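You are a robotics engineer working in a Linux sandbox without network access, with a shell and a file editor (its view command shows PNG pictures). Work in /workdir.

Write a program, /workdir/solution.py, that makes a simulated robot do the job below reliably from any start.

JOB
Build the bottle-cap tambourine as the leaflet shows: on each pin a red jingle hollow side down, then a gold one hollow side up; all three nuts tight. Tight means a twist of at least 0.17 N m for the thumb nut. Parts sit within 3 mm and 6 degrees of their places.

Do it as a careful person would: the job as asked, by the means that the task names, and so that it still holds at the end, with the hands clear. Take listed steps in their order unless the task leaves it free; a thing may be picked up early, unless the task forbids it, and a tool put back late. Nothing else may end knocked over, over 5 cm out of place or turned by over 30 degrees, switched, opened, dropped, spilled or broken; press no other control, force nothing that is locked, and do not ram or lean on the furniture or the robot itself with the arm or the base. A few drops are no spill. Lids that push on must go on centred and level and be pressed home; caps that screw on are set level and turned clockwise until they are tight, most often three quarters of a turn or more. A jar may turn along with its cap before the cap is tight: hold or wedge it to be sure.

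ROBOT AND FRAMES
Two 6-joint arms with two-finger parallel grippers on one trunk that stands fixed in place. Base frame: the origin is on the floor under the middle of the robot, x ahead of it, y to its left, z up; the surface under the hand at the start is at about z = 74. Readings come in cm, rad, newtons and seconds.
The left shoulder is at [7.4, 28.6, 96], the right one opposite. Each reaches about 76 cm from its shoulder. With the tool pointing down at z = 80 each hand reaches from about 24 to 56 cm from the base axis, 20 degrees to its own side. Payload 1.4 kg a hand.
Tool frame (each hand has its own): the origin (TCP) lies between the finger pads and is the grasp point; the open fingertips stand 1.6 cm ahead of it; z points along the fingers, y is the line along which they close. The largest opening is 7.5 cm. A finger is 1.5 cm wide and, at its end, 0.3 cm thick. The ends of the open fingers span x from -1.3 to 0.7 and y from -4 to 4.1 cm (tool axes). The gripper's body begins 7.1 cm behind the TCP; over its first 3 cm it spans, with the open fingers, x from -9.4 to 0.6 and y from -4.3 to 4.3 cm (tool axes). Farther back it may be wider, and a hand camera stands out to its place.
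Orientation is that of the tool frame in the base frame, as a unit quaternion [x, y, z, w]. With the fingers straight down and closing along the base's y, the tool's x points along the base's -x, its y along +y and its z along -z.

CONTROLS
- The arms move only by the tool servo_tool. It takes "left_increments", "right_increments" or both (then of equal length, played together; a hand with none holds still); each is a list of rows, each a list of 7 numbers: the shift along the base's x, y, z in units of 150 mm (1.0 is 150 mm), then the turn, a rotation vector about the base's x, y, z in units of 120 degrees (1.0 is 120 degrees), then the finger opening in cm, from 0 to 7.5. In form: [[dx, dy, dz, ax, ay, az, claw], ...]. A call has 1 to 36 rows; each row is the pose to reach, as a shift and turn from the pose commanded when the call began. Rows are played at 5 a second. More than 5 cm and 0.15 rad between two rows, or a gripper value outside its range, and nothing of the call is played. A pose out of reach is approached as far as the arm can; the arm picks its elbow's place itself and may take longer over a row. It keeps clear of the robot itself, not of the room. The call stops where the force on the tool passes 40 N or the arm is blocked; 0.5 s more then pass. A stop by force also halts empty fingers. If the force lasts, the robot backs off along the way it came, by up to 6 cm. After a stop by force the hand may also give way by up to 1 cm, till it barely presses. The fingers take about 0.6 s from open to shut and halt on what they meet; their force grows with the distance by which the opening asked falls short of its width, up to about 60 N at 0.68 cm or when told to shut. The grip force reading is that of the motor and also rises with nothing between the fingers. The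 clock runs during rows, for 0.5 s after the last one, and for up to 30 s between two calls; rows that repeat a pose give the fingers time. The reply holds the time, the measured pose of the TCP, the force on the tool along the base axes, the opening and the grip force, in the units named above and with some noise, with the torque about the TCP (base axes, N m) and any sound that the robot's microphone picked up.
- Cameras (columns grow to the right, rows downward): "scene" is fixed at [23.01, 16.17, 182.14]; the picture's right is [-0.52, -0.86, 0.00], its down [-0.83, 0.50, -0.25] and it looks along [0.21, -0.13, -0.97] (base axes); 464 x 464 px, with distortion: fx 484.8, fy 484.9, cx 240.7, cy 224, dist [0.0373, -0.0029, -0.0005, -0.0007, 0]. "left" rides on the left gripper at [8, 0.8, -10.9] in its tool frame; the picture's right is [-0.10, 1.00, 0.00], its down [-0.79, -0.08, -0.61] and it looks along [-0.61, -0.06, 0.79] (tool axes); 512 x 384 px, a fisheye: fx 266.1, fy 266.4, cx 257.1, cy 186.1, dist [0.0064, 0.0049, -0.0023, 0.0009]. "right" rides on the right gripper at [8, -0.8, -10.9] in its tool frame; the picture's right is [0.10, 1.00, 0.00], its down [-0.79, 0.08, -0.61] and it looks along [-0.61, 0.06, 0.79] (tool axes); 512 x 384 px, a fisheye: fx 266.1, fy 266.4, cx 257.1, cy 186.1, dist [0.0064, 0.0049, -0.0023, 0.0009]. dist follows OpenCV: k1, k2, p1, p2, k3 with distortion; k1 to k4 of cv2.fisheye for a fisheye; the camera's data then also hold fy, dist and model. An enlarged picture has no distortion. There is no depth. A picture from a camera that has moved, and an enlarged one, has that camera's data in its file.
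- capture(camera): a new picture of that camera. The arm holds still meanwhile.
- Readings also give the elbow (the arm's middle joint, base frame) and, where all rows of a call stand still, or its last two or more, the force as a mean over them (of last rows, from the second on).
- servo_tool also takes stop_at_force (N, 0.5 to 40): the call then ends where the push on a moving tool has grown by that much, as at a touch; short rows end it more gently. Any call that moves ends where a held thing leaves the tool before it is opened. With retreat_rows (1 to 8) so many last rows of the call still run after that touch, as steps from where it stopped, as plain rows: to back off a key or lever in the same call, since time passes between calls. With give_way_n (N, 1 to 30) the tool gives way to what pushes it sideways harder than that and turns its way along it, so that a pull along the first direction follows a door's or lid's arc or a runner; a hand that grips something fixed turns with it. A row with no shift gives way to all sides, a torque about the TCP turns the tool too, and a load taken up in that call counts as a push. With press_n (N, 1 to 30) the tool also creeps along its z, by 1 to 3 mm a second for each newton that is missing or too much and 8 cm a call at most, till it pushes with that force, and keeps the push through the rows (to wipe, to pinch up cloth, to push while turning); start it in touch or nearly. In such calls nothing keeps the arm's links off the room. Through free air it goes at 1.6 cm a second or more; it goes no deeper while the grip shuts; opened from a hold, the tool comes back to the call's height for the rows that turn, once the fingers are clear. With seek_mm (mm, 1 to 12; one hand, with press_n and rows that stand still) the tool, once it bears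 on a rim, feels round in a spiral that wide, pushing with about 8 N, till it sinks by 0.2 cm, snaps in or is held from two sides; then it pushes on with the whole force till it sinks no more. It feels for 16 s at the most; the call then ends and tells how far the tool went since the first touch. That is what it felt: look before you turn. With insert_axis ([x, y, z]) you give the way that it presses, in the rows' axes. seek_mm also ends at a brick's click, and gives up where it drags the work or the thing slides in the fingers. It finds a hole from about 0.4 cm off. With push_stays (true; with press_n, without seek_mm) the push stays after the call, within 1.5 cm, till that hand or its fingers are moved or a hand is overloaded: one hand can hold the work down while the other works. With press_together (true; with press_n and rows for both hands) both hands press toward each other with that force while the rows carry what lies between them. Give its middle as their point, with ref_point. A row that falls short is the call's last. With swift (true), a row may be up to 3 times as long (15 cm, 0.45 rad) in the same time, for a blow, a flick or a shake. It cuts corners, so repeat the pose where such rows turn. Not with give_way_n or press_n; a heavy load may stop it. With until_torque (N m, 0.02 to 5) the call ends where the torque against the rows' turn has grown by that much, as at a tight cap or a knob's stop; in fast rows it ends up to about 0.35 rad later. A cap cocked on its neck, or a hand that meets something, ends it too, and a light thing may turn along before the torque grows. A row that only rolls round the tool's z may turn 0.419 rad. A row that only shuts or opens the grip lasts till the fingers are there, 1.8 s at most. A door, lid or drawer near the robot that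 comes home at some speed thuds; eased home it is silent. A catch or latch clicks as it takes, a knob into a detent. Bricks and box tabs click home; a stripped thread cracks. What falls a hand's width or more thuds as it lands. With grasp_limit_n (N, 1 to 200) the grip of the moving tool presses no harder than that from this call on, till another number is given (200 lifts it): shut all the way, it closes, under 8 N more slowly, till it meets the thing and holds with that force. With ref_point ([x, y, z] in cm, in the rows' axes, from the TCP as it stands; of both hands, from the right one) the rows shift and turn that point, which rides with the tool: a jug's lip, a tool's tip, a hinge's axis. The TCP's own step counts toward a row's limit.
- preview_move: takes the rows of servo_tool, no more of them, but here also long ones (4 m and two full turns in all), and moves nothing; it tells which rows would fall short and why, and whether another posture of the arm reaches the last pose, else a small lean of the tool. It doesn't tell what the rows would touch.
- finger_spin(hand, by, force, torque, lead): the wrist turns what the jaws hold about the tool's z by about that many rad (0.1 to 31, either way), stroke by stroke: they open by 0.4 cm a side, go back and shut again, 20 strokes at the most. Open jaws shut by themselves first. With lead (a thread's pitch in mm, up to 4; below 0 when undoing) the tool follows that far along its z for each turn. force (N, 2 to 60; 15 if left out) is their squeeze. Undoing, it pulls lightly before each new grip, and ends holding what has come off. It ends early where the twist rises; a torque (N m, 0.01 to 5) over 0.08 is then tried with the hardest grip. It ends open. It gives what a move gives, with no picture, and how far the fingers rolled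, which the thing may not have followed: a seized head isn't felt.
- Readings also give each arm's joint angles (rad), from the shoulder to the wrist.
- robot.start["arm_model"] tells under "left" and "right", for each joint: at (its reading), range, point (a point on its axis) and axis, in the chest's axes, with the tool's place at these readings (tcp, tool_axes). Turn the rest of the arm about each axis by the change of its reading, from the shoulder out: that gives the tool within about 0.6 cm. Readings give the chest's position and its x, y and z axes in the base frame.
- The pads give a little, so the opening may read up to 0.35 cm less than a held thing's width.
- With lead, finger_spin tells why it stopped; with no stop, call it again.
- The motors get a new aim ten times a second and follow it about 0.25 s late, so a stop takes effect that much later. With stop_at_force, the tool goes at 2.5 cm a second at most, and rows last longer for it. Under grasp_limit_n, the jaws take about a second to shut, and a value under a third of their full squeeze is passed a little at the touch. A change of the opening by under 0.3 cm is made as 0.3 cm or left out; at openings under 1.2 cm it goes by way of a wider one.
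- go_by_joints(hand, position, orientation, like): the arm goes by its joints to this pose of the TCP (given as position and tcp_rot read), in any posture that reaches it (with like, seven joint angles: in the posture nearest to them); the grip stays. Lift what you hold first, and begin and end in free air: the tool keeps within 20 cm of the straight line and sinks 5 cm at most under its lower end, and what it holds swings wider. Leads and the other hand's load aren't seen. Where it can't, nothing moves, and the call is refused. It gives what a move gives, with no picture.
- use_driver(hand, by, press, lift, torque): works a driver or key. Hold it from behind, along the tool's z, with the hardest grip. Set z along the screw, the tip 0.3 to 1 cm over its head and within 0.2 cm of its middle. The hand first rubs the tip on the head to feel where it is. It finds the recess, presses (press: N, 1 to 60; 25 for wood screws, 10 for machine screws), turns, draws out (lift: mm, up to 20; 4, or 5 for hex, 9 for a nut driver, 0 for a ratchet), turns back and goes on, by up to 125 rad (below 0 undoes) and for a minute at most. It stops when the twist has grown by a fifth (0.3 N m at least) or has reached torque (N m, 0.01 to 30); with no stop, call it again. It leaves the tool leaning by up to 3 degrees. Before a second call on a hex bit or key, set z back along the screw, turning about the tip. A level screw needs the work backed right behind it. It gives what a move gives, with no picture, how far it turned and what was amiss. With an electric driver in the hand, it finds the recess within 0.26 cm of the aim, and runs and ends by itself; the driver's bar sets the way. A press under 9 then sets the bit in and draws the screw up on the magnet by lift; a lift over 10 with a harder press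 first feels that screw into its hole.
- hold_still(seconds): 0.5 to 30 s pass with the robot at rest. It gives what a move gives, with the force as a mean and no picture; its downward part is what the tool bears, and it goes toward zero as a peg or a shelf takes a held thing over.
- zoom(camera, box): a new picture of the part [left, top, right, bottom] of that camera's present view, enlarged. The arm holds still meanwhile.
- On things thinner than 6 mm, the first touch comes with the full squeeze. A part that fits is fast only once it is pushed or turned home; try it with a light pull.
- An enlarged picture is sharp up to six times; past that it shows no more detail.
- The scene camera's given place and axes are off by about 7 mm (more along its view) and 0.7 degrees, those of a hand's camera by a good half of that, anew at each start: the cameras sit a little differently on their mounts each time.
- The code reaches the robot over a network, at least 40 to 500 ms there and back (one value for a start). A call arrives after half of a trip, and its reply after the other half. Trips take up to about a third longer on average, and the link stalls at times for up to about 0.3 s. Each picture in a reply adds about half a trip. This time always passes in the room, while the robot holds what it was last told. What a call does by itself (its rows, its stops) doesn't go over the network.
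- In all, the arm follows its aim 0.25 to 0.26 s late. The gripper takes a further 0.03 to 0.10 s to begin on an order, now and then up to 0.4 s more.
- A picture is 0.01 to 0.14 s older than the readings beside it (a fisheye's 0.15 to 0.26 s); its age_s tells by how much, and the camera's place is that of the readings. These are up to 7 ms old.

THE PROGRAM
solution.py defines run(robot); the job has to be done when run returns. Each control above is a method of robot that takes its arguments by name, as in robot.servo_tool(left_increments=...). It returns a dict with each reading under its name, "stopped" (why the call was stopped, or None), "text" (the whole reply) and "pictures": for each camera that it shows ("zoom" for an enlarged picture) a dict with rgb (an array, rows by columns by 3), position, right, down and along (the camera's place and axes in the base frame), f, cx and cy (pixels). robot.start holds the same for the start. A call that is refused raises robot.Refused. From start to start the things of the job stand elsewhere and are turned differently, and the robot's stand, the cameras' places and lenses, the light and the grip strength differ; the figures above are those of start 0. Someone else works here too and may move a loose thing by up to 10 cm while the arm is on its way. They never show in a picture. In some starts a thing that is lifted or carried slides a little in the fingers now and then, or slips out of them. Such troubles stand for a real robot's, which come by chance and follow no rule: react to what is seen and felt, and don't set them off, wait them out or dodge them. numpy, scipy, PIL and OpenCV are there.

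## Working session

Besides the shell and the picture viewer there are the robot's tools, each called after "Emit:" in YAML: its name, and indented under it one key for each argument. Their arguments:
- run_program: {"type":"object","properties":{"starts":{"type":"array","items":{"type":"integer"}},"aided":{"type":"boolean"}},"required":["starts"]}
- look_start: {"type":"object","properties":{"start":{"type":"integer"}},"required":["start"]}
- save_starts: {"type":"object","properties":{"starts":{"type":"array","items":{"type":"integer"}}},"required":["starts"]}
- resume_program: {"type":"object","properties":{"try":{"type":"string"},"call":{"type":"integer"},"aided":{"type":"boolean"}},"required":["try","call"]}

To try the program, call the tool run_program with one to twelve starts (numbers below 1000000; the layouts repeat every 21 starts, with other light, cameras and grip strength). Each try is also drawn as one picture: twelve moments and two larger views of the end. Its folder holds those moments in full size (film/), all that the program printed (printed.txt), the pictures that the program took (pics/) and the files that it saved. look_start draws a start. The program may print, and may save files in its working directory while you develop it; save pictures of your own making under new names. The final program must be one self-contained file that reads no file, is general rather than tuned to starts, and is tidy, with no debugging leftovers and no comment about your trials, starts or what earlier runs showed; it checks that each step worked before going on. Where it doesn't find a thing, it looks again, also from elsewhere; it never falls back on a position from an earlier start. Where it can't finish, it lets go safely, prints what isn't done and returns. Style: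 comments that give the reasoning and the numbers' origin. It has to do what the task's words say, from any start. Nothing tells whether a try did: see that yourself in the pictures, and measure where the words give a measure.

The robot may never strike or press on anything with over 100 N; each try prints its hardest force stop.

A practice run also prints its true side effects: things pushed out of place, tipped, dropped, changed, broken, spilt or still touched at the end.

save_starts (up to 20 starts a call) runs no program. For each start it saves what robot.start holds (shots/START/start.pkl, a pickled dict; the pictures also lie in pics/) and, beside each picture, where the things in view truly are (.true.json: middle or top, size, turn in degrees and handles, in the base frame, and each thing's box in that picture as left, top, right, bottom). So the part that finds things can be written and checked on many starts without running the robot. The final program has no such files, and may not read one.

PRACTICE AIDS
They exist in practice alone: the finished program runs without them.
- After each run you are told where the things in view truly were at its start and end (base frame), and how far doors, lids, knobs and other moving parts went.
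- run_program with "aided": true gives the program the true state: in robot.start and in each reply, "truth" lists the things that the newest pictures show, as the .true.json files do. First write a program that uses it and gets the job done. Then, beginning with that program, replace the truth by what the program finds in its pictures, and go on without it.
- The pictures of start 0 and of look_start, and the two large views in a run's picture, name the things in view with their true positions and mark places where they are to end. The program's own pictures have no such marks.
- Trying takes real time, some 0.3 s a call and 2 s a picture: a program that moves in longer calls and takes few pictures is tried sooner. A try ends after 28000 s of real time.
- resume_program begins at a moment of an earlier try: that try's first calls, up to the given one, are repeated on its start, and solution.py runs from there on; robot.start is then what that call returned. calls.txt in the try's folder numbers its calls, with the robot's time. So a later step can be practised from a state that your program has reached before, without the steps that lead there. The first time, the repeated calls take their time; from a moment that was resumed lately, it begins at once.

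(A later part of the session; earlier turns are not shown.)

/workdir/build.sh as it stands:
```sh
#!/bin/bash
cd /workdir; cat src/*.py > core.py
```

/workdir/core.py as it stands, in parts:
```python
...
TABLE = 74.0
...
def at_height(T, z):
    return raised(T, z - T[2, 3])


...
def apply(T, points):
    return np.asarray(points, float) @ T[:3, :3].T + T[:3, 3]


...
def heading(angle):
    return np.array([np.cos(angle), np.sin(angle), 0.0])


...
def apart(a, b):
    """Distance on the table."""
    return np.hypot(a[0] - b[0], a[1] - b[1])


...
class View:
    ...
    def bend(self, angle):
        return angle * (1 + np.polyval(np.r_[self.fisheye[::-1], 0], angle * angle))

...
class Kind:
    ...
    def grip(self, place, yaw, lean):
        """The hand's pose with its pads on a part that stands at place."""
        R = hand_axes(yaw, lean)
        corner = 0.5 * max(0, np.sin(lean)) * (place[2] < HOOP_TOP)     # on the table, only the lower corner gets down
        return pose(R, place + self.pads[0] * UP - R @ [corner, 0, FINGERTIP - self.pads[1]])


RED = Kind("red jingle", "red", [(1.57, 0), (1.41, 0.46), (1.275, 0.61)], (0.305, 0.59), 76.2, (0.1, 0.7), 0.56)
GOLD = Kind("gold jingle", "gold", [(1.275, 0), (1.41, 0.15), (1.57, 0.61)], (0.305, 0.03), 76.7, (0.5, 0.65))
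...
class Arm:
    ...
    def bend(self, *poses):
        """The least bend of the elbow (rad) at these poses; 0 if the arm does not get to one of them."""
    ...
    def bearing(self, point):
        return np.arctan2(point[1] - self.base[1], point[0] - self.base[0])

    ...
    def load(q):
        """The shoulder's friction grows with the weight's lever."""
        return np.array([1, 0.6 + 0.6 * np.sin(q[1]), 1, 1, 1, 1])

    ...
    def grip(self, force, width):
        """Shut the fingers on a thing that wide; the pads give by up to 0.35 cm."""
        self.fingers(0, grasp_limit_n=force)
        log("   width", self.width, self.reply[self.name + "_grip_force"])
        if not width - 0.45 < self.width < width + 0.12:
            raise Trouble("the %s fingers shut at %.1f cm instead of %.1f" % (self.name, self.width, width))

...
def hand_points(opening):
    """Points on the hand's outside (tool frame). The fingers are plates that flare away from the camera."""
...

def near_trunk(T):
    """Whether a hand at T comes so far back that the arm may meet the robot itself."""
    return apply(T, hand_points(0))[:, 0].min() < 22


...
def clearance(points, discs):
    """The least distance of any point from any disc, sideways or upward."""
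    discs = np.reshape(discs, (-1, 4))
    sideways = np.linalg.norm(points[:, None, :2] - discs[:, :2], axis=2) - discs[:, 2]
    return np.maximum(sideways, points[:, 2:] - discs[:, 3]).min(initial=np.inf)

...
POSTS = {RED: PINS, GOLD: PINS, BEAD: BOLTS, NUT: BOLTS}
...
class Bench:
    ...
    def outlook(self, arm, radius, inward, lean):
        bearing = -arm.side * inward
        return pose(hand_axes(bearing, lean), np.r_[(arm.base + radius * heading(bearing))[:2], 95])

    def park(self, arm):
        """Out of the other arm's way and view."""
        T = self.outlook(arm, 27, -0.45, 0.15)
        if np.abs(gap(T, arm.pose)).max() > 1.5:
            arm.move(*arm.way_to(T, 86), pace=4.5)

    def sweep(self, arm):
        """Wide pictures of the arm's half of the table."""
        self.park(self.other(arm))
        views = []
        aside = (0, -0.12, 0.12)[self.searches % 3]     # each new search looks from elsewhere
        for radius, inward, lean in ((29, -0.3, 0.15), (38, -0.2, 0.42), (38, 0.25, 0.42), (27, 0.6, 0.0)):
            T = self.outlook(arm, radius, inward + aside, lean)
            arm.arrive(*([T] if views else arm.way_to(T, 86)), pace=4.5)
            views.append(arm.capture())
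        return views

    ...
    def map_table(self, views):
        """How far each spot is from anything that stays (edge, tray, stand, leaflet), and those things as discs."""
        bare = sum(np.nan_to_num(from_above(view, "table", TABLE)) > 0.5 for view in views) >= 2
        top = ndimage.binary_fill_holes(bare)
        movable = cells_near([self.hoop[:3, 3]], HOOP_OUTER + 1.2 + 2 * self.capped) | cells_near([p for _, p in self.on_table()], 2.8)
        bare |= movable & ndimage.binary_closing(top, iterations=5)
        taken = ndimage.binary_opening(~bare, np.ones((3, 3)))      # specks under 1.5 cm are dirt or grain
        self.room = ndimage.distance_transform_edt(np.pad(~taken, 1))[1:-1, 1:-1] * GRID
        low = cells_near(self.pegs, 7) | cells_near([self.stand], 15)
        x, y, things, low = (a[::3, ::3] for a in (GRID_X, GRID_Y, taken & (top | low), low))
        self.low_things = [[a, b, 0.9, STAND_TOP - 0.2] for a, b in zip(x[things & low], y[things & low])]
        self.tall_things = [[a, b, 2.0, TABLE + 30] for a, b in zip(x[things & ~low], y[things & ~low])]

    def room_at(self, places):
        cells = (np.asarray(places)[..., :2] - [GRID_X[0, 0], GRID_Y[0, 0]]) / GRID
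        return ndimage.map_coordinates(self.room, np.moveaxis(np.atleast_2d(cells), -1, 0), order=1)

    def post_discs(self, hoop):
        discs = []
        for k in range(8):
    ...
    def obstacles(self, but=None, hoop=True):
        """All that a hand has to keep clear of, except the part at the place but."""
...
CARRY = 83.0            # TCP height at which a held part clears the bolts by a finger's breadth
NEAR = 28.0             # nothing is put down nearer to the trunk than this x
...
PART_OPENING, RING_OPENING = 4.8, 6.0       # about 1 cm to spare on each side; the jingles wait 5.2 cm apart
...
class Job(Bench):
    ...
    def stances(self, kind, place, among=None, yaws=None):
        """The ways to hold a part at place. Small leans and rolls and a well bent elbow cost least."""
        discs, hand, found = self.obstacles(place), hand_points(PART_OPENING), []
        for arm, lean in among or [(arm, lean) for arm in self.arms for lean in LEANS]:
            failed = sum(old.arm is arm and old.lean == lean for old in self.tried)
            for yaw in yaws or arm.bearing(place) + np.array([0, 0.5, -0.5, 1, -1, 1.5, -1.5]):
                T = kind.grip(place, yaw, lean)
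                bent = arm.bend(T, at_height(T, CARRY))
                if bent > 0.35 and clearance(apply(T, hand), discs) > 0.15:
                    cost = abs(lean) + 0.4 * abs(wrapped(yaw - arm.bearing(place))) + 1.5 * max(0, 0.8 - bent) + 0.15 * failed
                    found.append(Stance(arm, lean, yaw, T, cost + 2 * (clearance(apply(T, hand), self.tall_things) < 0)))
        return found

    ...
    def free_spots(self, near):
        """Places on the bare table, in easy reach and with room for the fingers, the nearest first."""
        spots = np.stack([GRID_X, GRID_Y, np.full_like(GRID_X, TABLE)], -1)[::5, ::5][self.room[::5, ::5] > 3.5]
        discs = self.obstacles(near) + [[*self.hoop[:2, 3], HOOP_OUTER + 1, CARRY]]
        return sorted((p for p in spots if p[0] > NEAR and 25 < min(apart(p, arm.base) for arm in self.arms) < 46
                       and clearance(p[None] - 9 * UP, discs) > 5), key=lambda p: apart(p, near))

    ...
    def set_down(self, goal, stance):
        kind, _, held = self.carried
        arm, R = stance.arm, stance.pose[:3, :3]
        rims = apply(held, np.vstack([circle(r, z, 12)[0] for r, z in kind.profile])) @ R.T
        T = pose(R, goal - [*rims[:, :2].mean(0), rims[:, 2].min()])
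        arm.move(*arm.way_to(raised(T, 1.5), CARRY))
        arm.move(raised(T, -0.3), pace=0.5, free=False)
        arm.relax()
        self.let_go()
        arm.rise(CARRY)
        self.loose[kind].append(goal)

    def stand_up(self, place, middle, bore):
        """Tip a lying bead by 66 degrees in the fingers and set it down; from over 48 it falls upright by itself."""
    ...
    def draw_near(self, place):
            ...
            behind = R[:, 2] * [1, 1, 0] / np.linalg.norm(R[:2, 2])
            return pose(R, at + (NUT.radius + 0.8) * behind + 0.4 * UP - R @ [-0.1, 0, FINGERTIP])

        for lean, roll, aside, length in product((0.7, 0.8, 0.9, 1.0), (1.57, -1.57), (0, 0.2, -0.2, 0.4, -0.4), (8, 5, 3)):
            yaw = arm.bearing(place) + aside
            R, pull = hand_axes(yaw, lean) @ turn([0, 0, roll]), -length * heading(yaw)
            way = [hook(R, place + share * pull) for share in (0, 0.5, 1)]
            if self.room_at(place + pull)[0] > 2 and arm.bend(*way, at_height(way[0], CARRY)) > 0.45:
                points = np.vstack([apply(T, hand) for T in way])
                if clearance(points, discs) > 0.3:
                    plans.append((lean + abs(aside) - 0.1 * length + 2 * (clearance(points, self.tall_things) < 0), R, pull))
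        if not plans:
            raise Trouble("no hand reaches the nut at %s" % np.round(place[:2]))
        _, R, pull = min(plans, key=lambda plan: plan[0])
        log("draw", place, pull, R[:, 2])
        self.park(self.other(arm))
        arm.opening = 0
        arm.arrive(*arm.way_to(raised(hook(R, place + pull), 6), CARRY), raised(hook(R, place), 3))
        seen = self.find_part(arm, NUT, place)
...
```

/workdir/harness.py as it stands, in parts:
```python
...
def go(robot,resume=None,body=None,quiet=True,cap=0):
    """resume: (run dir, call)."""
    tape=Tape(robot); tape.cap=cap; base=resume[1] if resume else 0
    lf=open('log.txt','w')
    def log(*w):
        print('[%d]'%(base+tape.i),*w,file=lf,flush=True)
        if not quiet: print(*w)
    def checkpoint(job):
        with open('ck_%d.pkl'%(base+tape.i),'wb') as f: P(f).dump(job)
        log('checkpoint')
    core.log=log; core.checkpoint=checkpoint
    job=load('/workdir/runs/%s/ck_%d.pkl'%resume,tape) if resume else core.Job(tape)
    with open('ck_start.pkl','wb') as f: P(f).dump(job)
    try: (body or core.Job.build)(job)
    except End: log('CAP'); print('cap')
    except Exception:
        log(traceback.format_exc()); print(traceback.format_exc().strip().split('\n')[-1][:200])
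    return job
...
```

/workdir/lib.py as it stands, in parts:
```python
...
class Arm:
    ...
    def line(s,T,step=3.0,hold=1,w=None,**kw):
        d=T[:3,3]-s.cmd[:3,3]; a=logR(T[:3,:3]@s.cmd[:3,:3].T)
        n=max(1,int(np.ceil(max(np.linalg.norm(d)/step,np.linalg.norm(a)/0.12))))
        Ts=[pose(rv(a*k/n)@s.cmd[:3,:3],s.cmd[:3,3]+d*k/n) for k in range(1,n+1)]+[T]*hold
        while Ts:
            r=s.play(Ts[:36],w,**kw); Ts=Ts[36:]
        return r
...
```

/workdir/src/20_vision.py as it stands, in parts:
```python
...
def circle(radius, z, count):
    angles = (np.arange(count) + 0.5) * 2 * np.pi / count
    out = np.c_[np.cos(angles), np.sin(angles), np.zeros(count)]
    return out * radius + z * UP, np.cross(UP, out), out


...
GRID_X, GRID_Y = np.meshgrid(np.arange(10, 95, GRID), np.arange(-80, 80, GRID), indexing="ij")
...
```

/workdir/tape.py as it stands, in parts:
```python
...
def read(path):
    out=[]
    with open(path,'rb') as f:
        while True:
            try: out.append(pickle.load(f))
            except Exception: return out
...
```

```bash
cd /workdir && cat pic.py; ./py pic.py 500 2 61:25,28,30,33; ./py - <<'E'
import pickle
t=pickle.load(open('runs/027_start61/tape.pkl','rb'))
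print(type(t),len(t))
E
cat tape.py
```

```text
"""pic.py size cols run:call,call ... : montage of the pictures taken at those calls (run = start number or folder)."""
import sys,glob,cv2,numpy as np
from tape import read,unpack
size,cols=int(sys.argv[1]),int(sys.argv[2]); ims=[]
for a in sys.argv[3:]:
    r,cs=a.split(':'); d='/workdir/runs/'+r if '_' in r else sorted(glob.glob('/workdir/runs/*_start'+r))[-1]; tp=read(d+'/tape.pkl')
    for c in cs.split(','):
        im=next(list(unpack(e[2])['pictures'].values()) for e in tp[int(c):] if e[0] in ('zoom','capture'))[0]['rgb'][...,::-1]; s=size/max(im.shape[:2]); im=cv2.resize(im,None,fx=s,fy=s,interpolation=cv2.INTER_AREA)
        cv2.putText(im,r[-2:]+':'+c,(3,14),0,0.5,(0,255,0),1); ims.append(im)
h=max(i.shape[0] for i in ims); M=np.zeros((h*((len(ims)+cols-1)//cols),size*cols,3),np.uint8)
for k,i in enumerate(ims): M[k//cols*h:k//cols*h+i.shape[0],k%cols*size:k%cols*size+i.shape[1]]=i
cv2.imwrite('/workdir/tmp/m.png',M)
<class 'tuple'> 3
"""Development only: record the calls of a try, and replay them to rebuild the program's state."""
import pickle, cv2, numpy as np, time, os
def pack(r):
    r=dict(r); ps={}
    for k,p in r.get('pictures',{}).items():
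        p=dict(p); p['rgb']=cv2.imencode('.png',p['rgb'],[cv2.IMWRITE_PNG_COMPRESSION,1])[1].tobytes(); ps[k]=p
    r['pictures']=ps; return r
def unpack(r):
    r=dict(r); ps={}
    for k,p in r.get('pictures',{}).items():
        p=dict(p); p['rgb']=cv2.imdecode(np.frombuffer(p['rgb'],np.uint8),1); ps[k]=p
    r['pictures']=ps; return r
def read(path):
    out=[]
    with open(path,'rb') as f:
        while True:
            try: out.append(pickle.load(f))
            except Exception: return out
class End(BaseException): pass
class Tape:
    def __init__(s,robot,old=None,n=0,out='tape.pkl'):
        s.robot=robot; s.Refused=robot.Refused if robot else type('Refused',(Exception,),{})
        s.old=read(old) if old else None; s.n=(n or len(s.old)-1) if old else 0; s.i=0
        s.f=open(out,'wb') if robot else None
        s.start=unpack(s.old[0][2]) if old else robot.start
        s.put(('start',{},pack(s.start))); s.warned=0; s.cap=0; s.wall0=0; s.t=0
    def put(s,e):
        if s.f: pickle.dump(e,s.f); s.f.flush()
    def __getattr__(s,name):
        if name.startswith('_'): raise AttributeError(name)
        def call(**kw):
            s.i+=1
            if s.i<=s.n:
                e=s.old[s.i]
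                if e[0]!=name: print('TAPE MISMATCH',s.i,e[0],name); raise End()
                s.put(e)
                if isinstance(e[2],str): raise s.Refused(e[2])
                r=unpack(e[2])
            else:
                if not s.robot: raise End()
                try: r=getattr(s.robot,name)(**kw)
                except s.Refused as x:
                    s.put((name,kw,str(x))); raise
                s.put((name,kw,dict(pack(r),wall=os.fstat(s.f.fileno()).st_mtime)))
                s.wall0=s.wall0 or os.fstat(s.f.fileno()).st_mtime
                if s.cap and os.fstat(s.f.fileno()).st_mtime-s.wall0>s.cap*60: raise End()
            s.t=r.get('t',s.t)
            return r
        return call
```

View /workdir/tmp/m.png

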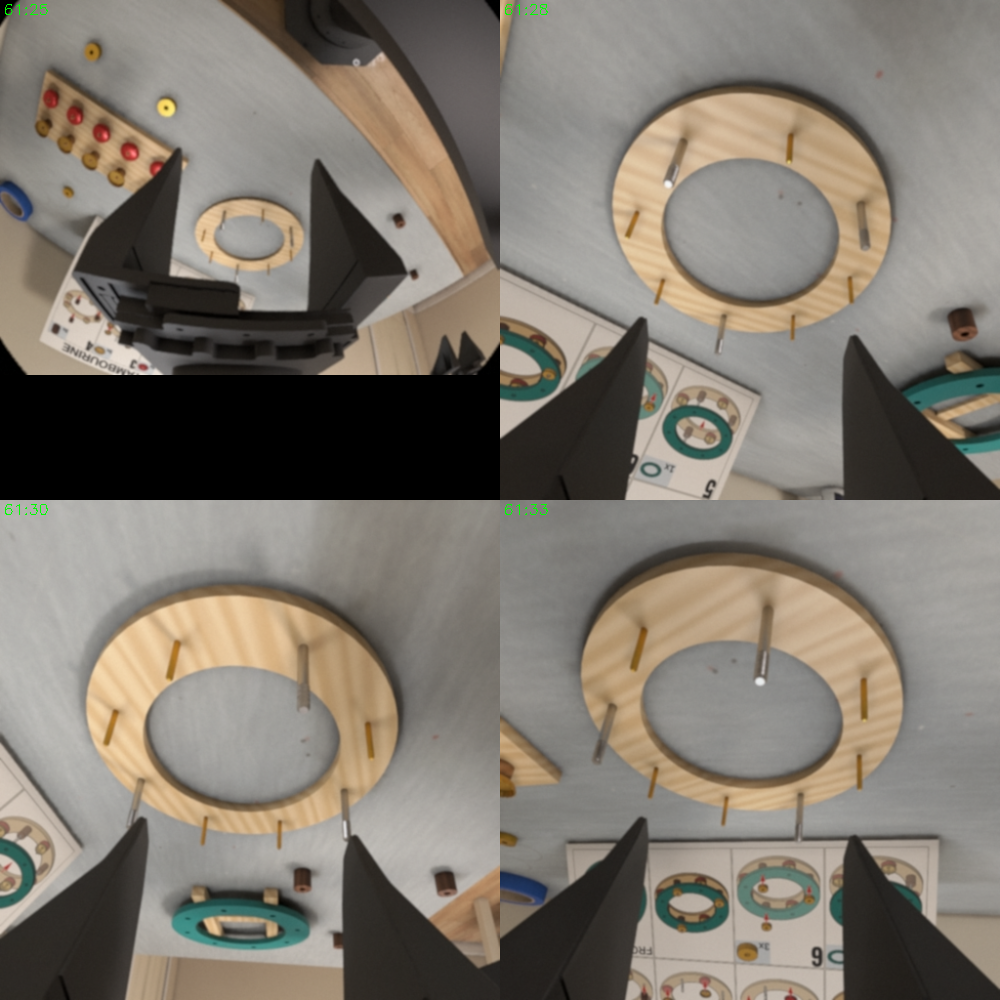

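```bash
cd /workdir && ./py - <<'E'
from tape import read
t=read('runs/027_start61/tape.pkl')
for i in range(111,126):
    e=t[i]; r=e[2]
    print(i,e[0],r.get('right_position'),r.get('right_elbow'),r.get('right_force'),r.get('right_joint angles'),r.get('stopped'))
print(t[118][2]['text'][:900])
print(t[121][2]['text'][:900])
E
cat runs/027_start61/printed.txt | tail -5
```

```text
111 servo_tool [40.46, -41.88, 82.78] [22.7, -36.2, 117.09] [-0.3, 0.4, -4.1] [-0.356, 0.642, 0.0, 1.592, 0.908, 1.518, 0.007] None
112 servo_tool [54.18, -33.04, 80.95] [30.59, -31.99, 109.39] [-2.8, -0.1, 0.3] [-0.08, 1.037, 0.0, 0.939, 1.04, 1.524, 0.01] None
113 zoom None None None None None
114 servo_tool [54.16, -33.04, 80.22] [30.79, -32.01, 109.2] [0.7, -0.5, 0.8] [-0.08, 1.045, 0.0, 0.949, 1.021, 1.522, 0.007] None
115 servo_tool [54.18, -33.05, 78.29] [31.11, -32.01, 108.61] [-4.2, -0.2, 0.1] [-0.08, 1.073, 0.0, 0.974, 0.97, 1.522, 0.007] None
116 servo_tool [54.19, -33.06, 78.31] [31.11, -32.01, 108.61] [0.1, -0.7, -0.1] [-0.08, 1.073, 0.0, 0.974, 0.97, 1.522, 0.007] None
117 servo_tool [54.03, -32.99, 78.88] [31.0, -32.02, 108.7] [-1.1, 0.2, -4.0] [-0.08, 1.066, 0.0, 0.963, 0.997, 1.522, 0.007] None
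118 servo_tool [47.44, -47.73, 78.97] [26.38, -39.08, 112.92] [0.0, 0.2, -1.8] [-0.422, 0.878, 0.0, 1.318, 0.789, 1.522, 0.002] stopped in row 11 (right hand): the arm was blocked; the commanded pose is now the measured one
119 servo_tool [47.61, -47.67, 84.58] [25.29, -38.61, 114.22] [0.1, 0.8, -3.1] [-0.419, 0.81, 0.0, 1.208, 0.967, 1.524, 0.002] None
120 go_by_joints [47.29, -47.53, 84.87] [25.2, -38.6, 114.32] [-1.1, 0.4, 0.2] [-0.419, 0.806, 0.0, 1.204, 0.988, 1.524, 0.002] None
121 servo_tool [47.37, -47.67, 81.96] [25.6, -38.81, 113.81] [-0.3, 1.6, -2.2] [-0.422, 0.829, 0.0, 1.285, 0.871, 1.522, 0.003] stopped in row 5 (right hand): the arm was blocked (forearm on something outside); the commanded pose is now the measured one
122 servo_tool [47.38, -46.84, 82.12] [25.61, -38.59, 113.91] [-1.0, 3.3, -2.1] [-0.412, 0.827, 0.0, 1.281, 0.888, 1.504, -0.003] None
123 servo_tool [47.06, -46.7, 83.63] [25.5, -38.58, 113.98] [0.6, 2.4, -6.1] [-0.414, 0.82, 0.0, 1.23, 0.97, 1.497, -0.003] None
124 servo_tool [46.98, -46.64, 85.42] [25.39, -38.51, 114.22] [-0.1, 2.1, -4.3] [-0.414, 0.813, 0.0, 1.175, 1.047, 1.496, -0.003] None
125 go_by_joints [46.92, -46.55, 85.45] [25.4, -38.49, 114.1] [-1.9, 1.6, -0.9] [-0.414, 0.813, 0.0, 1.173, 1.052, 1.492, -0.003] None
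t: 263.7
left_position: [29.6, 41.99, 94.91]
left_tcp_rot: [-0.231, 0.971, 0.018, 0.051]
left_force: [1.0, -0.4, 0.2]
left_torque: [0.03, 0.01, -0.02]
left_width: 4.78
left_grip_force: 0.0
left_joint angles: [-0.463, 0.047, 0.0, 1.888, 1.1, 1.585, 0.002]
left_elbow: [8.9, 31.41, 122.4]
right_position: [47.44, -47.73, 78.97]
right_tcp_rot: [0.207, 0.975, 0.008, 0.081]
right_force: [0.0, 0.2, -1.8]
right_torque: [-0.06, -0.08, -0.01]
right_width: 3.01
right_grip_force: 17.8
right_joint angles: [-0.422, 0.878, 0.0, 1.318, 0.789, 1.522, 0.002]
right_elbow: [26.38, -39.08, 112.92]
right joints allow a turn about the tool's z of: [2.094, -2.094]
the right forearm leant on something, up to 17 N
chest position: [0.01, 0.01, 96.02]
chest axes: [[1.0, -0.0001, 0.0], [0.0001, 1.0, 0.0], [0.0, 0.0, 1.0]]
stops so far: 1
stopped in row 11 (right hand): the arm was blocked; the commanded pose is now t
t: 267.4
left_position: [29.6, 42.0, 94.91]
left_tcp_rot: [-0.231, 0.971, 0.019, 0.051]
left_force: [0.5, 0.0, 0.6]
left_torque: [0.02, -0.01, -0.01]
left_width: 4.78
left_grip_force: 0.0
left_joint angles: [-0.463, 0.047, 0.0, 1.888, 1.1, 1.585, 0.003]
left_elbow: [8.9, 31.41, 122.4]
right_position: [47.37, -47.67, 81.96]
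right_tcp_rot: [0.209, 0.974, 0.008, 0.083]
right_force: [-0.3, 1.6, -2.2]
right_torque: [-0.06, -0.05, 0.01]
right_width: 3.01
right_grip_force: 17.9
right_joint angles: [-0.422, 0.829, 0.0, 1.285, 0.871, 1.522, 0.003]
right_elbow: [25.6, -38.81, 113.81]
right joints allow a turn about the tool's z of: [2.094, -2.094]
the right forearm leant on something, up to 24 N
chest position: [0.01, 0.01, 96.02]
chest axes: [[1.0, 0.0, 0.0], [0.0, 1.0, 0.0], [0.0, 0.0, 1.0]]
stops so far: 2
stopped in row 5 (right hand): the arm was blocked (forearm on something outside); the co
```

```bash
cd /workdir && cat > tmp/leant.py <<'E'
import sys,glob,pickle,re,collections
odd=collections.Counter()
for d in sorted(glob.glob('runs/%s*'%sys.argv[1])):
    try: f=open(d+'/tape.pkl','rb')
    except Exception: continue
    i=-1
    while True:
        try: e=pickle.load(f); i+=1
        except Exception: break
        r=e[2]
        if isinstance(r,str): print(d,i,'REFUSED',r[:150]); continue
        if e[0] in('preview_move','start','capture','zoom'): continue
        for l in r.get('text','').split('\n'):
            if re.match(r'(t|left_\w+( angles)?|right_\w+( angles)?|chest \w+|stops so far):',l) or 'joints allow' in l or not l: continue
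            k=re.sub(r'-?[\d.]+','#',l)[:110]; odd[k]+=1
            if 'lean' in l or 'sound' in l or 'heard' in l: print(d,i,l[:120],r['left_position'],r['right_position'])
for k,v in odd.most_common(30): print(v,k)
E
./py tmp/leant.py 02
```

```text
runs/027_start50 136 the right forearm leant on something, up to 12 N [30.68, 41.72, 95.09] [48.02, -47.28, 77.79]
runs/027_start50 137 the right forearm leant on something, up to 6 N [30.65, 41.72, 95.08] [48.51, -47.5, 76.26]
runs/027_start50 138 the right forearm leant on something, up to 5 N [30.65, 41.72, 95.08] [48.55, -47.42, 76.23]
runs/027_start61 118 the right forearm leant on something, up to 17 N [29.6, 41.99, 94.91] [47.44, -47.73, 78.97]
runs/027_start61 121 the right forearm leant on something, up to 24 N [29.6, 42.0, 94.91] [47.37, -47.67, 81.96]
896 left_mean force: [#, #, #]
896 right_mean force: [#, #, #]
57 left_still pressing with: #
8 stopped in row # (right hand): the torque grew by the amount asked; the commanded pose is now the measured one
5 the right forearm leant on something, up to # N
4 stopped in row # (right hand): the held thing left the tool; the commanded pose is now the measured one
3 left hand out of reach, approached as far as the arm can: row # (row #: the arm would meet the robot's body; s
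1 right hand out of reach, approached as far as the arm can: row # (row #: the arm is stretched; short by # cm a
1 stopped in row # (right hand): the arm was blocked; the commanded pose is now the measured one
1 stopped in row # (right hand): the arm was blocked (forearm on something outside); the commanded pose is now t
```

```bash
cd /workdir && grep -n "GRID" src/20_vision.py | head; cat > tmp/rooms.py <<'E'
import sys; sys.path.insert(0,'/workdir')
import glob,re,cv2,numpy as np,harness,core
class R: pass
ims={}
for d in sorted(glob.glob('runs/02[67]*')):
    s=int(d.split('start')[1]); cks=sorted(int(re.findall(r'ck_(\d+)',f)[0]) for f in glob.glob(d+'/ck_[0-9]*.pkl'))
    if not cks: continue
    try: job=harness.load(d+'/ck_%d.pkl'%cks[0],None)
    except Exception as e: print(d,e); continue
    if not hasattr(job,'room'): continue
    im=np.dstack([np.clip(job.room*25+60*(job.room>0),0,255).astype(np.uint8)]*3).copy()
    def px(p): return int((p[1]-core.GRID_Y[0,0])/core.GRID),int((p[0]-core.GRID_X[0,0])/core.GRID)
    for kind,c in ((core.NUT,(0,200,255)),(core.BEAD,(255,0,0)),(core.RED,(0,0,255)),(core.GOLD,(0,255,0))):
        for p in job.loose[kind]: cv2.circle(im,px(p),3,c,-1)
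    for y in (-50,50): cv2.line(im,px([10,y]),px([90,y]),(255,0,255),1)
    cv2.putText(im,'%d/%d'%(s,s%21),(3,14),0,0.5,(0,255,0),1); ims[s%21]=im
print(core.GRID_X.shape,core.GRID_X[0,0],core.GRID_Y[0,0],core.GRID_X[-1,-1],core.GRID_Y[-1,-1],sorted(ims))
L=[ims[k] for k in sorted(ims)]
while len(L)%4: L.append(L[0]*0)
cv2.imwrite('tmp/m.png',np.vstack([np.hstack(L[i:i+4]) for i in range(0,len(L),4)]))
E
./py tmp/rooms.py
```

```text
252:GRID = 0.5      # cm a cell in maps of the table
253:GRID_X, GRID_Y = np.meshgrid(np.arange(10, 95, GRID), np.arange(-80, 80, GRID), indexing="ij")
258:    return sample(view.layer(layer), view.project(np.stack([GRID_X, GRID_Y, np.full_like(GRID_X, z)], -1)))
263:    r = np.hypot(*np.meshgrid(*[np.arange(-12, 12.1, GRID)] * 2))
270:    return np.array([GRID_X[best], GRID_Y[best], z]), score[best]
(170, 320) 10.0 -80.0 94.5 79.5 [0, 2, 5, 8, 9, 11, 12, 14, 16, 17, 18, 19, 20]
```

View /workdir/tmp/m.png

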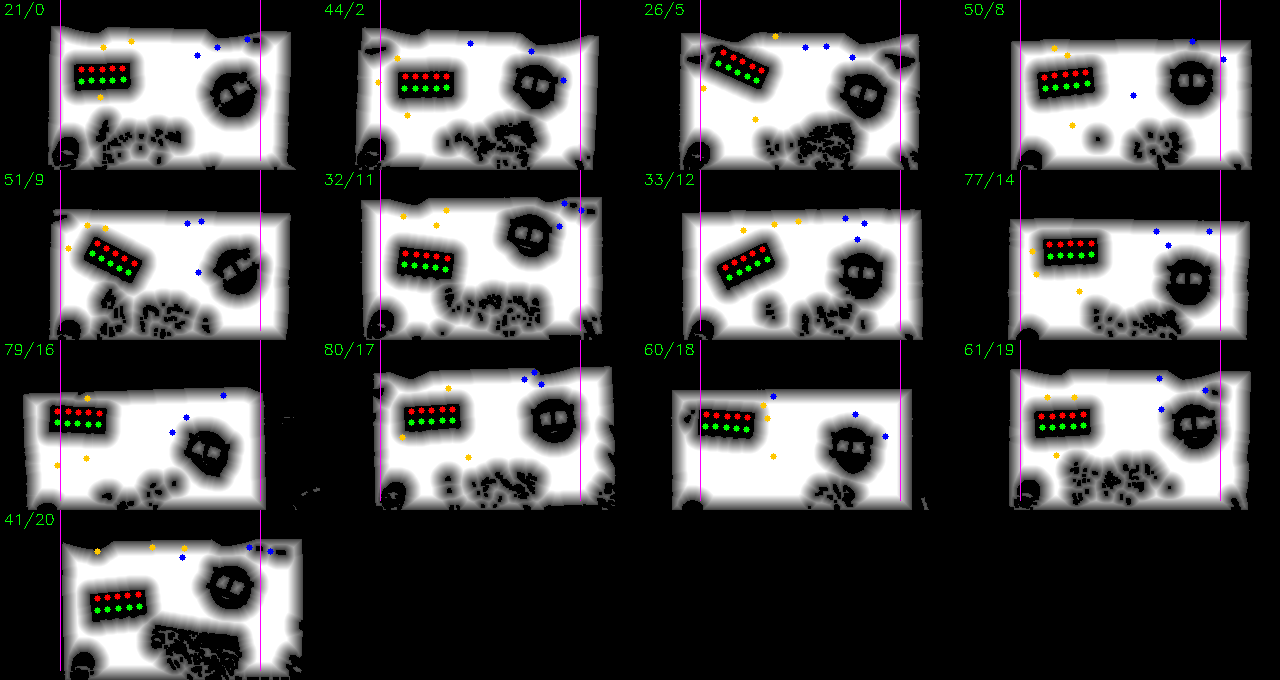

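```bash
cd /workdir && ./py - <<'E'
import re
def sub(f,a,b,n=1):
    s=open(f).read(); assert s.count(a)>=1,(f,a); 
    assert n==0 or s.count(a)==n,(f,a,s.count(a))
    open(f,'w').write(s.replace(a,b))
B,J,R='src/40_bench.py','src/50_job.py','src/38_room.py'
sub(R,'''def near_trunk(T):''','''WRIST = np.array([[*(6.5 * heading(a))[:2], z] for z in (-18, -26) for a in np.arange(8) * np.pi / 4])


def near_trunk(T):''')
sub(B,'''        self.tall_things = [[a, b, 2.0, TABLE + 30] for a, b in zip(x[things & ~low], y[things & ~low])]
''','''        self.tall_things = [[a, b, 2.0, TABLE + 30] for a, b in zip(x[things & ~low], y[things & ~low])]
        self.ends = np.median([GRID_Y[0, row][[0, -1]] for row in top[(GRID_X[:, 0] > 40) & (GRID_X[:, 0] < 70)] if row.any()], axis=0)

    def cramped(self, hand, *poses):
        """Whether hand or wrist would be over something that may be tall, or past an end of the table, where a wall may be."""
        points = np.vstack([apply(T, np.vstack([hand, WRIST])) for T in poses])
        return clearance(points, self.tall_things) < 0 or not self.ends[0] < points[:, 1].min() < points[:, 1].max() < self.ends[1]
''')
sub(J,"cost + 2 * (clearance(apply(T, hand), self.tall_things) < 0)))","cost + 2 * self.cramped(hand, T)))")
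sub(J,'''                points = np.vstack([apply(T, hand) for T in way])
                if clearance(points, discs) > 0.3:
                    plans.append((lean + abs(aside) - 0.1 * length + 2 * (clearance(points, self.tall_things) < 0), R, pull))''','''                if clearance(np.vstack([apply(T, hand) for T in way]), discs) > 0.3:
                    plans.append((lean + abs(aside) - 0.1 * length + 2 * self.cramped(hand, *way), R, pull))''')
sub(J,'''        return sorted((p for p in spots if p[0] > NEAR and 25 < min(apart(p, arm.base) for arm in self.arms) < 46
                       and clearance''','''        return sorted((p for p in spots if p[0] > NEAR and self.ends[0] + 10 < p[1] < self.ends[1] - 10
                       and 25 < min(apart(p, arm.base) for arm in self.arms) < 46
                       and clearance''')
sub(J,'''        self.loose[kind].append(goal)
''','''        self.loose[kind].append(goal)
        self.ruled_out = [(other, p) for other, p in self.ruled_out if apart(p, goal) > 3]
''')
sub(B,"T = self.outlook(arm, 27, -0.45, 0.15)","T = self.outlook(arm, 27, -0.3, 0.15)")
sub(B,"aside = (0, -0.12, 0.12)[self.searches % 3]","aside = 0.1 * (self.searches % 3)")
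E
./build.sh; cat > tmp/feas.py <<'E'
import sys; sys.path.insert(0,'/workdir')
import glob,re,numpy as np,harness,core
from core import *
core.log=lambda *a:None
for d in sorted(glob.glob('runs/027*')):
    s=int(d.split('start')[1]); cks=sorted(int(re.findall(r'ck_(\d+)',f)[0]) for f in glob.glob(d+'/ck_[0-9]*.pkl'))
    job=harness.load(d+'/ck_%d.pkl'%cks[0],None)
    top=ndimage.binary_fill_holes(job.room>0)
    job.ends=np.median([GRID_Y[0, row][[0, -1]] for row in top[(GRID_X[:, 0] > 40) & (GRID_X[:, 0] < 70)] if row.any()], axis=0)
    out=[]
    for kind in POSTS:
        for p in job.loose[kind]:
            st=job.stances(kind,p)
            b=min(st,key=lambda a:a.cost) if st else None
            if b is None or b.cost>1.0 or len({(a.arm,a.lean) for a in st})<2: out.append((kind.name,p[:2].round().tolist(),len(st),b and (round(b.cost,1),b.lean,round(b.yaw-b.arm.bearing(p),1))))
    print(s,s%21,job.ends,out,flush=True)
E
./py tmp/feas.py
```

```text
100 16 [-68.5  51.5] [('nut', [70.0, -37.0], 1, (np.float64(0.8), 0.7, np.float64(0.0))), ('nut', [73.0, -51.0], 0, None)]
44 2 [-61.5  58. ] []
50 8 [-54.5  65.5] [('nut', [73.0, -24.0], 0, None)]
51 9 [-55.   64.5] [('red jingle', [57.0, -13.0], 0, None)]
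56 14 [-55.5  64.5] [('nut', [71.0, -20.0], 1, (np.float64(1.3), 0.7, np.float64(0.0)))]
58 16 [-68.  52.] [('nut', [70.0, -37.0], 1, (np.float64(0.8), 0.7, np.float64(0.0))), ('nut', [73.0, -51.0], 0, None)]
59 17 [-53.   66.5] [('nut', [69.0, -6.0], 0, None)]
60 18 [-64.   55.5] [('nut', [68.0, -13.0], 1, (np.float64(0.9), 0.7, np.float64(0.0)))]
61 19 [-55.5  64.5] [('bead', [35.0, 43.0], 70, (np.float64(2.0), 0.0, np.float64(0.0)))]
77 14 [-55.5  64. ] [('nut', [71.0, -20.0], 1, (np.float64(1.4), 0.7, np.float64(0.0)))]
79 16 [-68.  52.] [('nut', [69.0, -37.0], 1, (np.float64(0.8), 0.7, np.float64(0.0))), ('nut', [73.0, -51.0], 0, None)]
80 17 [-53.   66.5] [('nut', [69.0, -6.0], 0, None)]
```

```bash
cd /workdir && cat > tmp/f2.py <<'E'
import sys; sys.path.insert(0,'/workdir')
import glob,re,numpy as np,harness,core
from core import *
core.log=lambda *a:None
job=harness.load('runs/027_start51/ck_34.pkl',None) if glob.glob('runs/027_start51/ck_34.pkl') else None
job.ends=(-55,64)
print(job.hoop[:3,3],[p.round(1) for p in job.loose[RED]],[p.round(1) for p in job.loose[GOLD]])
p=min(job.loose[RED],key=lambda p:apart(p,[57,-13]))
hand=hand_points(PART_OPENING); arm=job.right
D=np.array(job.obstacles(p))
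for lean in (0.1,0.2,0.3,0.5):
  for r in (0,0.5,-0.5,1,-1):
    T=RED.grip(p,arm.bearing(p)+r,lean); P=apply(T,hand)
    c=[clearance(P,d) for d in D]; i=int(np.argmin(c))
    print(lean,r,round(arm.bend(T,at_height(T,CARRY)),2),round(c[i],2),D[i].round(1))
E
./py tmp/f2.py; sed -n 1,75p src/20_vision.py
```

```text
[50.75  4.61 74.9 ] [array([ 51.7, -22.1,  76.2]), array([ 56.5, -12.9,  76.2]), array([ 54.1, -17.5,  76.2]), array([ 49.3, -26.7,  76.2]), array([ 46.9, -31.2,  76.2])] [array([ 56.7, -24.7,  76.7]), array([ 54.4, -29.3,  76.7]), array([ 61.5, -15.6,  76.7]), array([ 59.1, -20.1,  76.7]), array([ 51.9, -33.9,  76.7])]
0.1 0 0.0 0.23 [ 55.  -11.    0.9  75.3]
0.1 0.5 0.0 0.23 [ 53.5 -12.5   0.9  75.3]
0.1 -0.5 0.0 0.23 [ 55.  -15.5   0.9  75.3]
0.1 1 0.0 0.23 [ 53.5 -14.    0.9  75.3]
0.1 -1 0.0 0.23 [ 53.5 -14.    0.9  75.3]
0.2 0 0.0 0.17 [ 55.  -11.    0.9  75.3]
0.2 0.5 0.0 0.17 [ 55.  -12.5   0.9  75.3]
0.2 -0.5 0.0 0.17 [ 55.  -15.5   0.9  75.3]
0.2 1 0.0 0.17 [ 53.5 -12.5   0.9  75.3]
0.2 -1 0.0 0.17 [ 55.  -15.5   0.9  75.3]
0.3 0 0.83 0.12 [ 55.  -11.    0.9  75.3]
0.3 0.5 0.78 0.12 [ 55.  -12.5   0.9  75.3]
0.3 -0.5 0.78 0.12 [ 55.  -15.5   0.9  75.3]
0.3 1 0.58 0.12 [ 53.5 -12.5   0.9  75.3]
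0.3 -1 0.58 0.12 [ 55.  -15.5   0.9  75.3]
0.5 0 1.32 0.05 [ 55.  -11.    0.9  75.3]
0.5 0.5 1.24 0.05 [ 55.  -11.    0.9  75.3]
0.5 -0.5 1.24 0.05 [ 55.  -15.5   0.9  75.3]
0.5 1 0.96 0.05 [ 53.5 -12.5   0.9  75.3]
0.5 -1 0.96 0.05 [ 55.  -15.5   0.9  75.3]

# ---------------------------------------------------------------- pictures

def ramp(x, low, high):
    return np.clip((x - low) / (high - low), 0, 1)


def sample(image, uv):
    """Values at pixel positions (any shape, last axis u, v); NaN outside the picture."""
    uv = np.asarray(uv, np.float32)
    flat = np.atleast_3d(uv) if uv.ndim == 3 else uv.reshape(1, -1, 2)
    values = cv2.remap(image, flat[..., 0], flat[..., 1], cv2.INTER_LINEAR,
                       borderMode=cv2.BORDER_CONSTANT, borderValue=(np.nan,) * 4)
    return values.reshape(uv.shape[:-1] + image.shape[2:])


class View:
    """A hand camera's picture, with the joint angles it was taken at."""

    def __init__(self, arm, picture):
        self.arm, self.q, self.rgb = arm, arm.q.copy(), picture["rgb"]
        self.focal = np.array([picture["f"], picture.get("fy", picture["f"])])
        self.middle = np.array([picture["cx"], picture["cy"]])
        self.fisheye = np.array(picture["dist"][:4]) if picture.get("model") == "fisheye" else None
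        self.layers = {}

    @property
    def pose(self):
        return self.arm.pose_at(self.q) @ self.arm.mount

    def bend(self, angle):
        return angle * (1 + np.polyval(np.r_[self.fisheye[::-1], 0], angle * angle))

    def pixels(self, points):
        """Pixels of points given in the camera's frame."""
        xy, z = points[..., :2], points[..., 2:]
        if self.fisheye is None:
            return xy / np.maximum(z, 1e-3) * self.focal + self.middle
        r = np.linalg.norm(xy, axis=-1, keepdims=True) + 1e-9
        return xy / r * self.bend(np.minimum(np.arctan2(r, z), 1.6)) * self.focal + self.middle

    def project(self, points):
        return self.pixels(apply(inverse(self.pose), points))

    def rays(self, uv):
        """Directions, in the camera's frame, of pixels."""
        xy = (np.asarray(uv, float) - self.middle) / self.focal
        r = np.linalg.norm(xy, axis=-1, keepdims=True) + 1e-9
        if self.fisheye is None:
            angle = np.arctan(r)
        else:
            angles = np.linspace(0, 1.6, 200)
            angle = np.interp(r, self.bend(angles), angles)
        return np.concatenate([xy / r * np.sin(angle), np.cos(angle)], -1)

    def on_level(self, uv, z):
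        """Where pixels lie on the level plane at height z."""
        T = self.pose
        rays = self.rays(uv) @ T[:3, :3].T
        return T[:3, 3] + rays * (z - T[2, 3]) / np.minimum(rays[..., 2:], -0.05)

    def layer(self, name):
        """Colour layers; the table is (1, 1, 1), which takes out the camera's cast and gain."""
        if name not in self.layers:
            self.layers[name] = LAYERS[name](self.layer, self).astype(np.float32)
        return self.layers[name]


# warm is (R - B) / sum and rosy (R - G) / sum. Pale wood lies near (0.12, 0.05), brass and gold at
# (0.33, 0.10), the beads at (0.20, 0.13), the red jingles at (0.45, 0.45) and teal at (-0.2, -0.2).
LAYERS = {
    "colour": lambda get, view: view.rgb / view.arm.grey,
    "light": lambda get, view: get("colour").mean(2),
    "bright": lambda get, view: 1.5 * np.log(get("light") + 0.05),
    "contrast": lambda get, view: get("colour") @ np.array([[1, 0.7, 0.12], [0, -0.7, 0.12], [-1, 0, 0.12]]),
```

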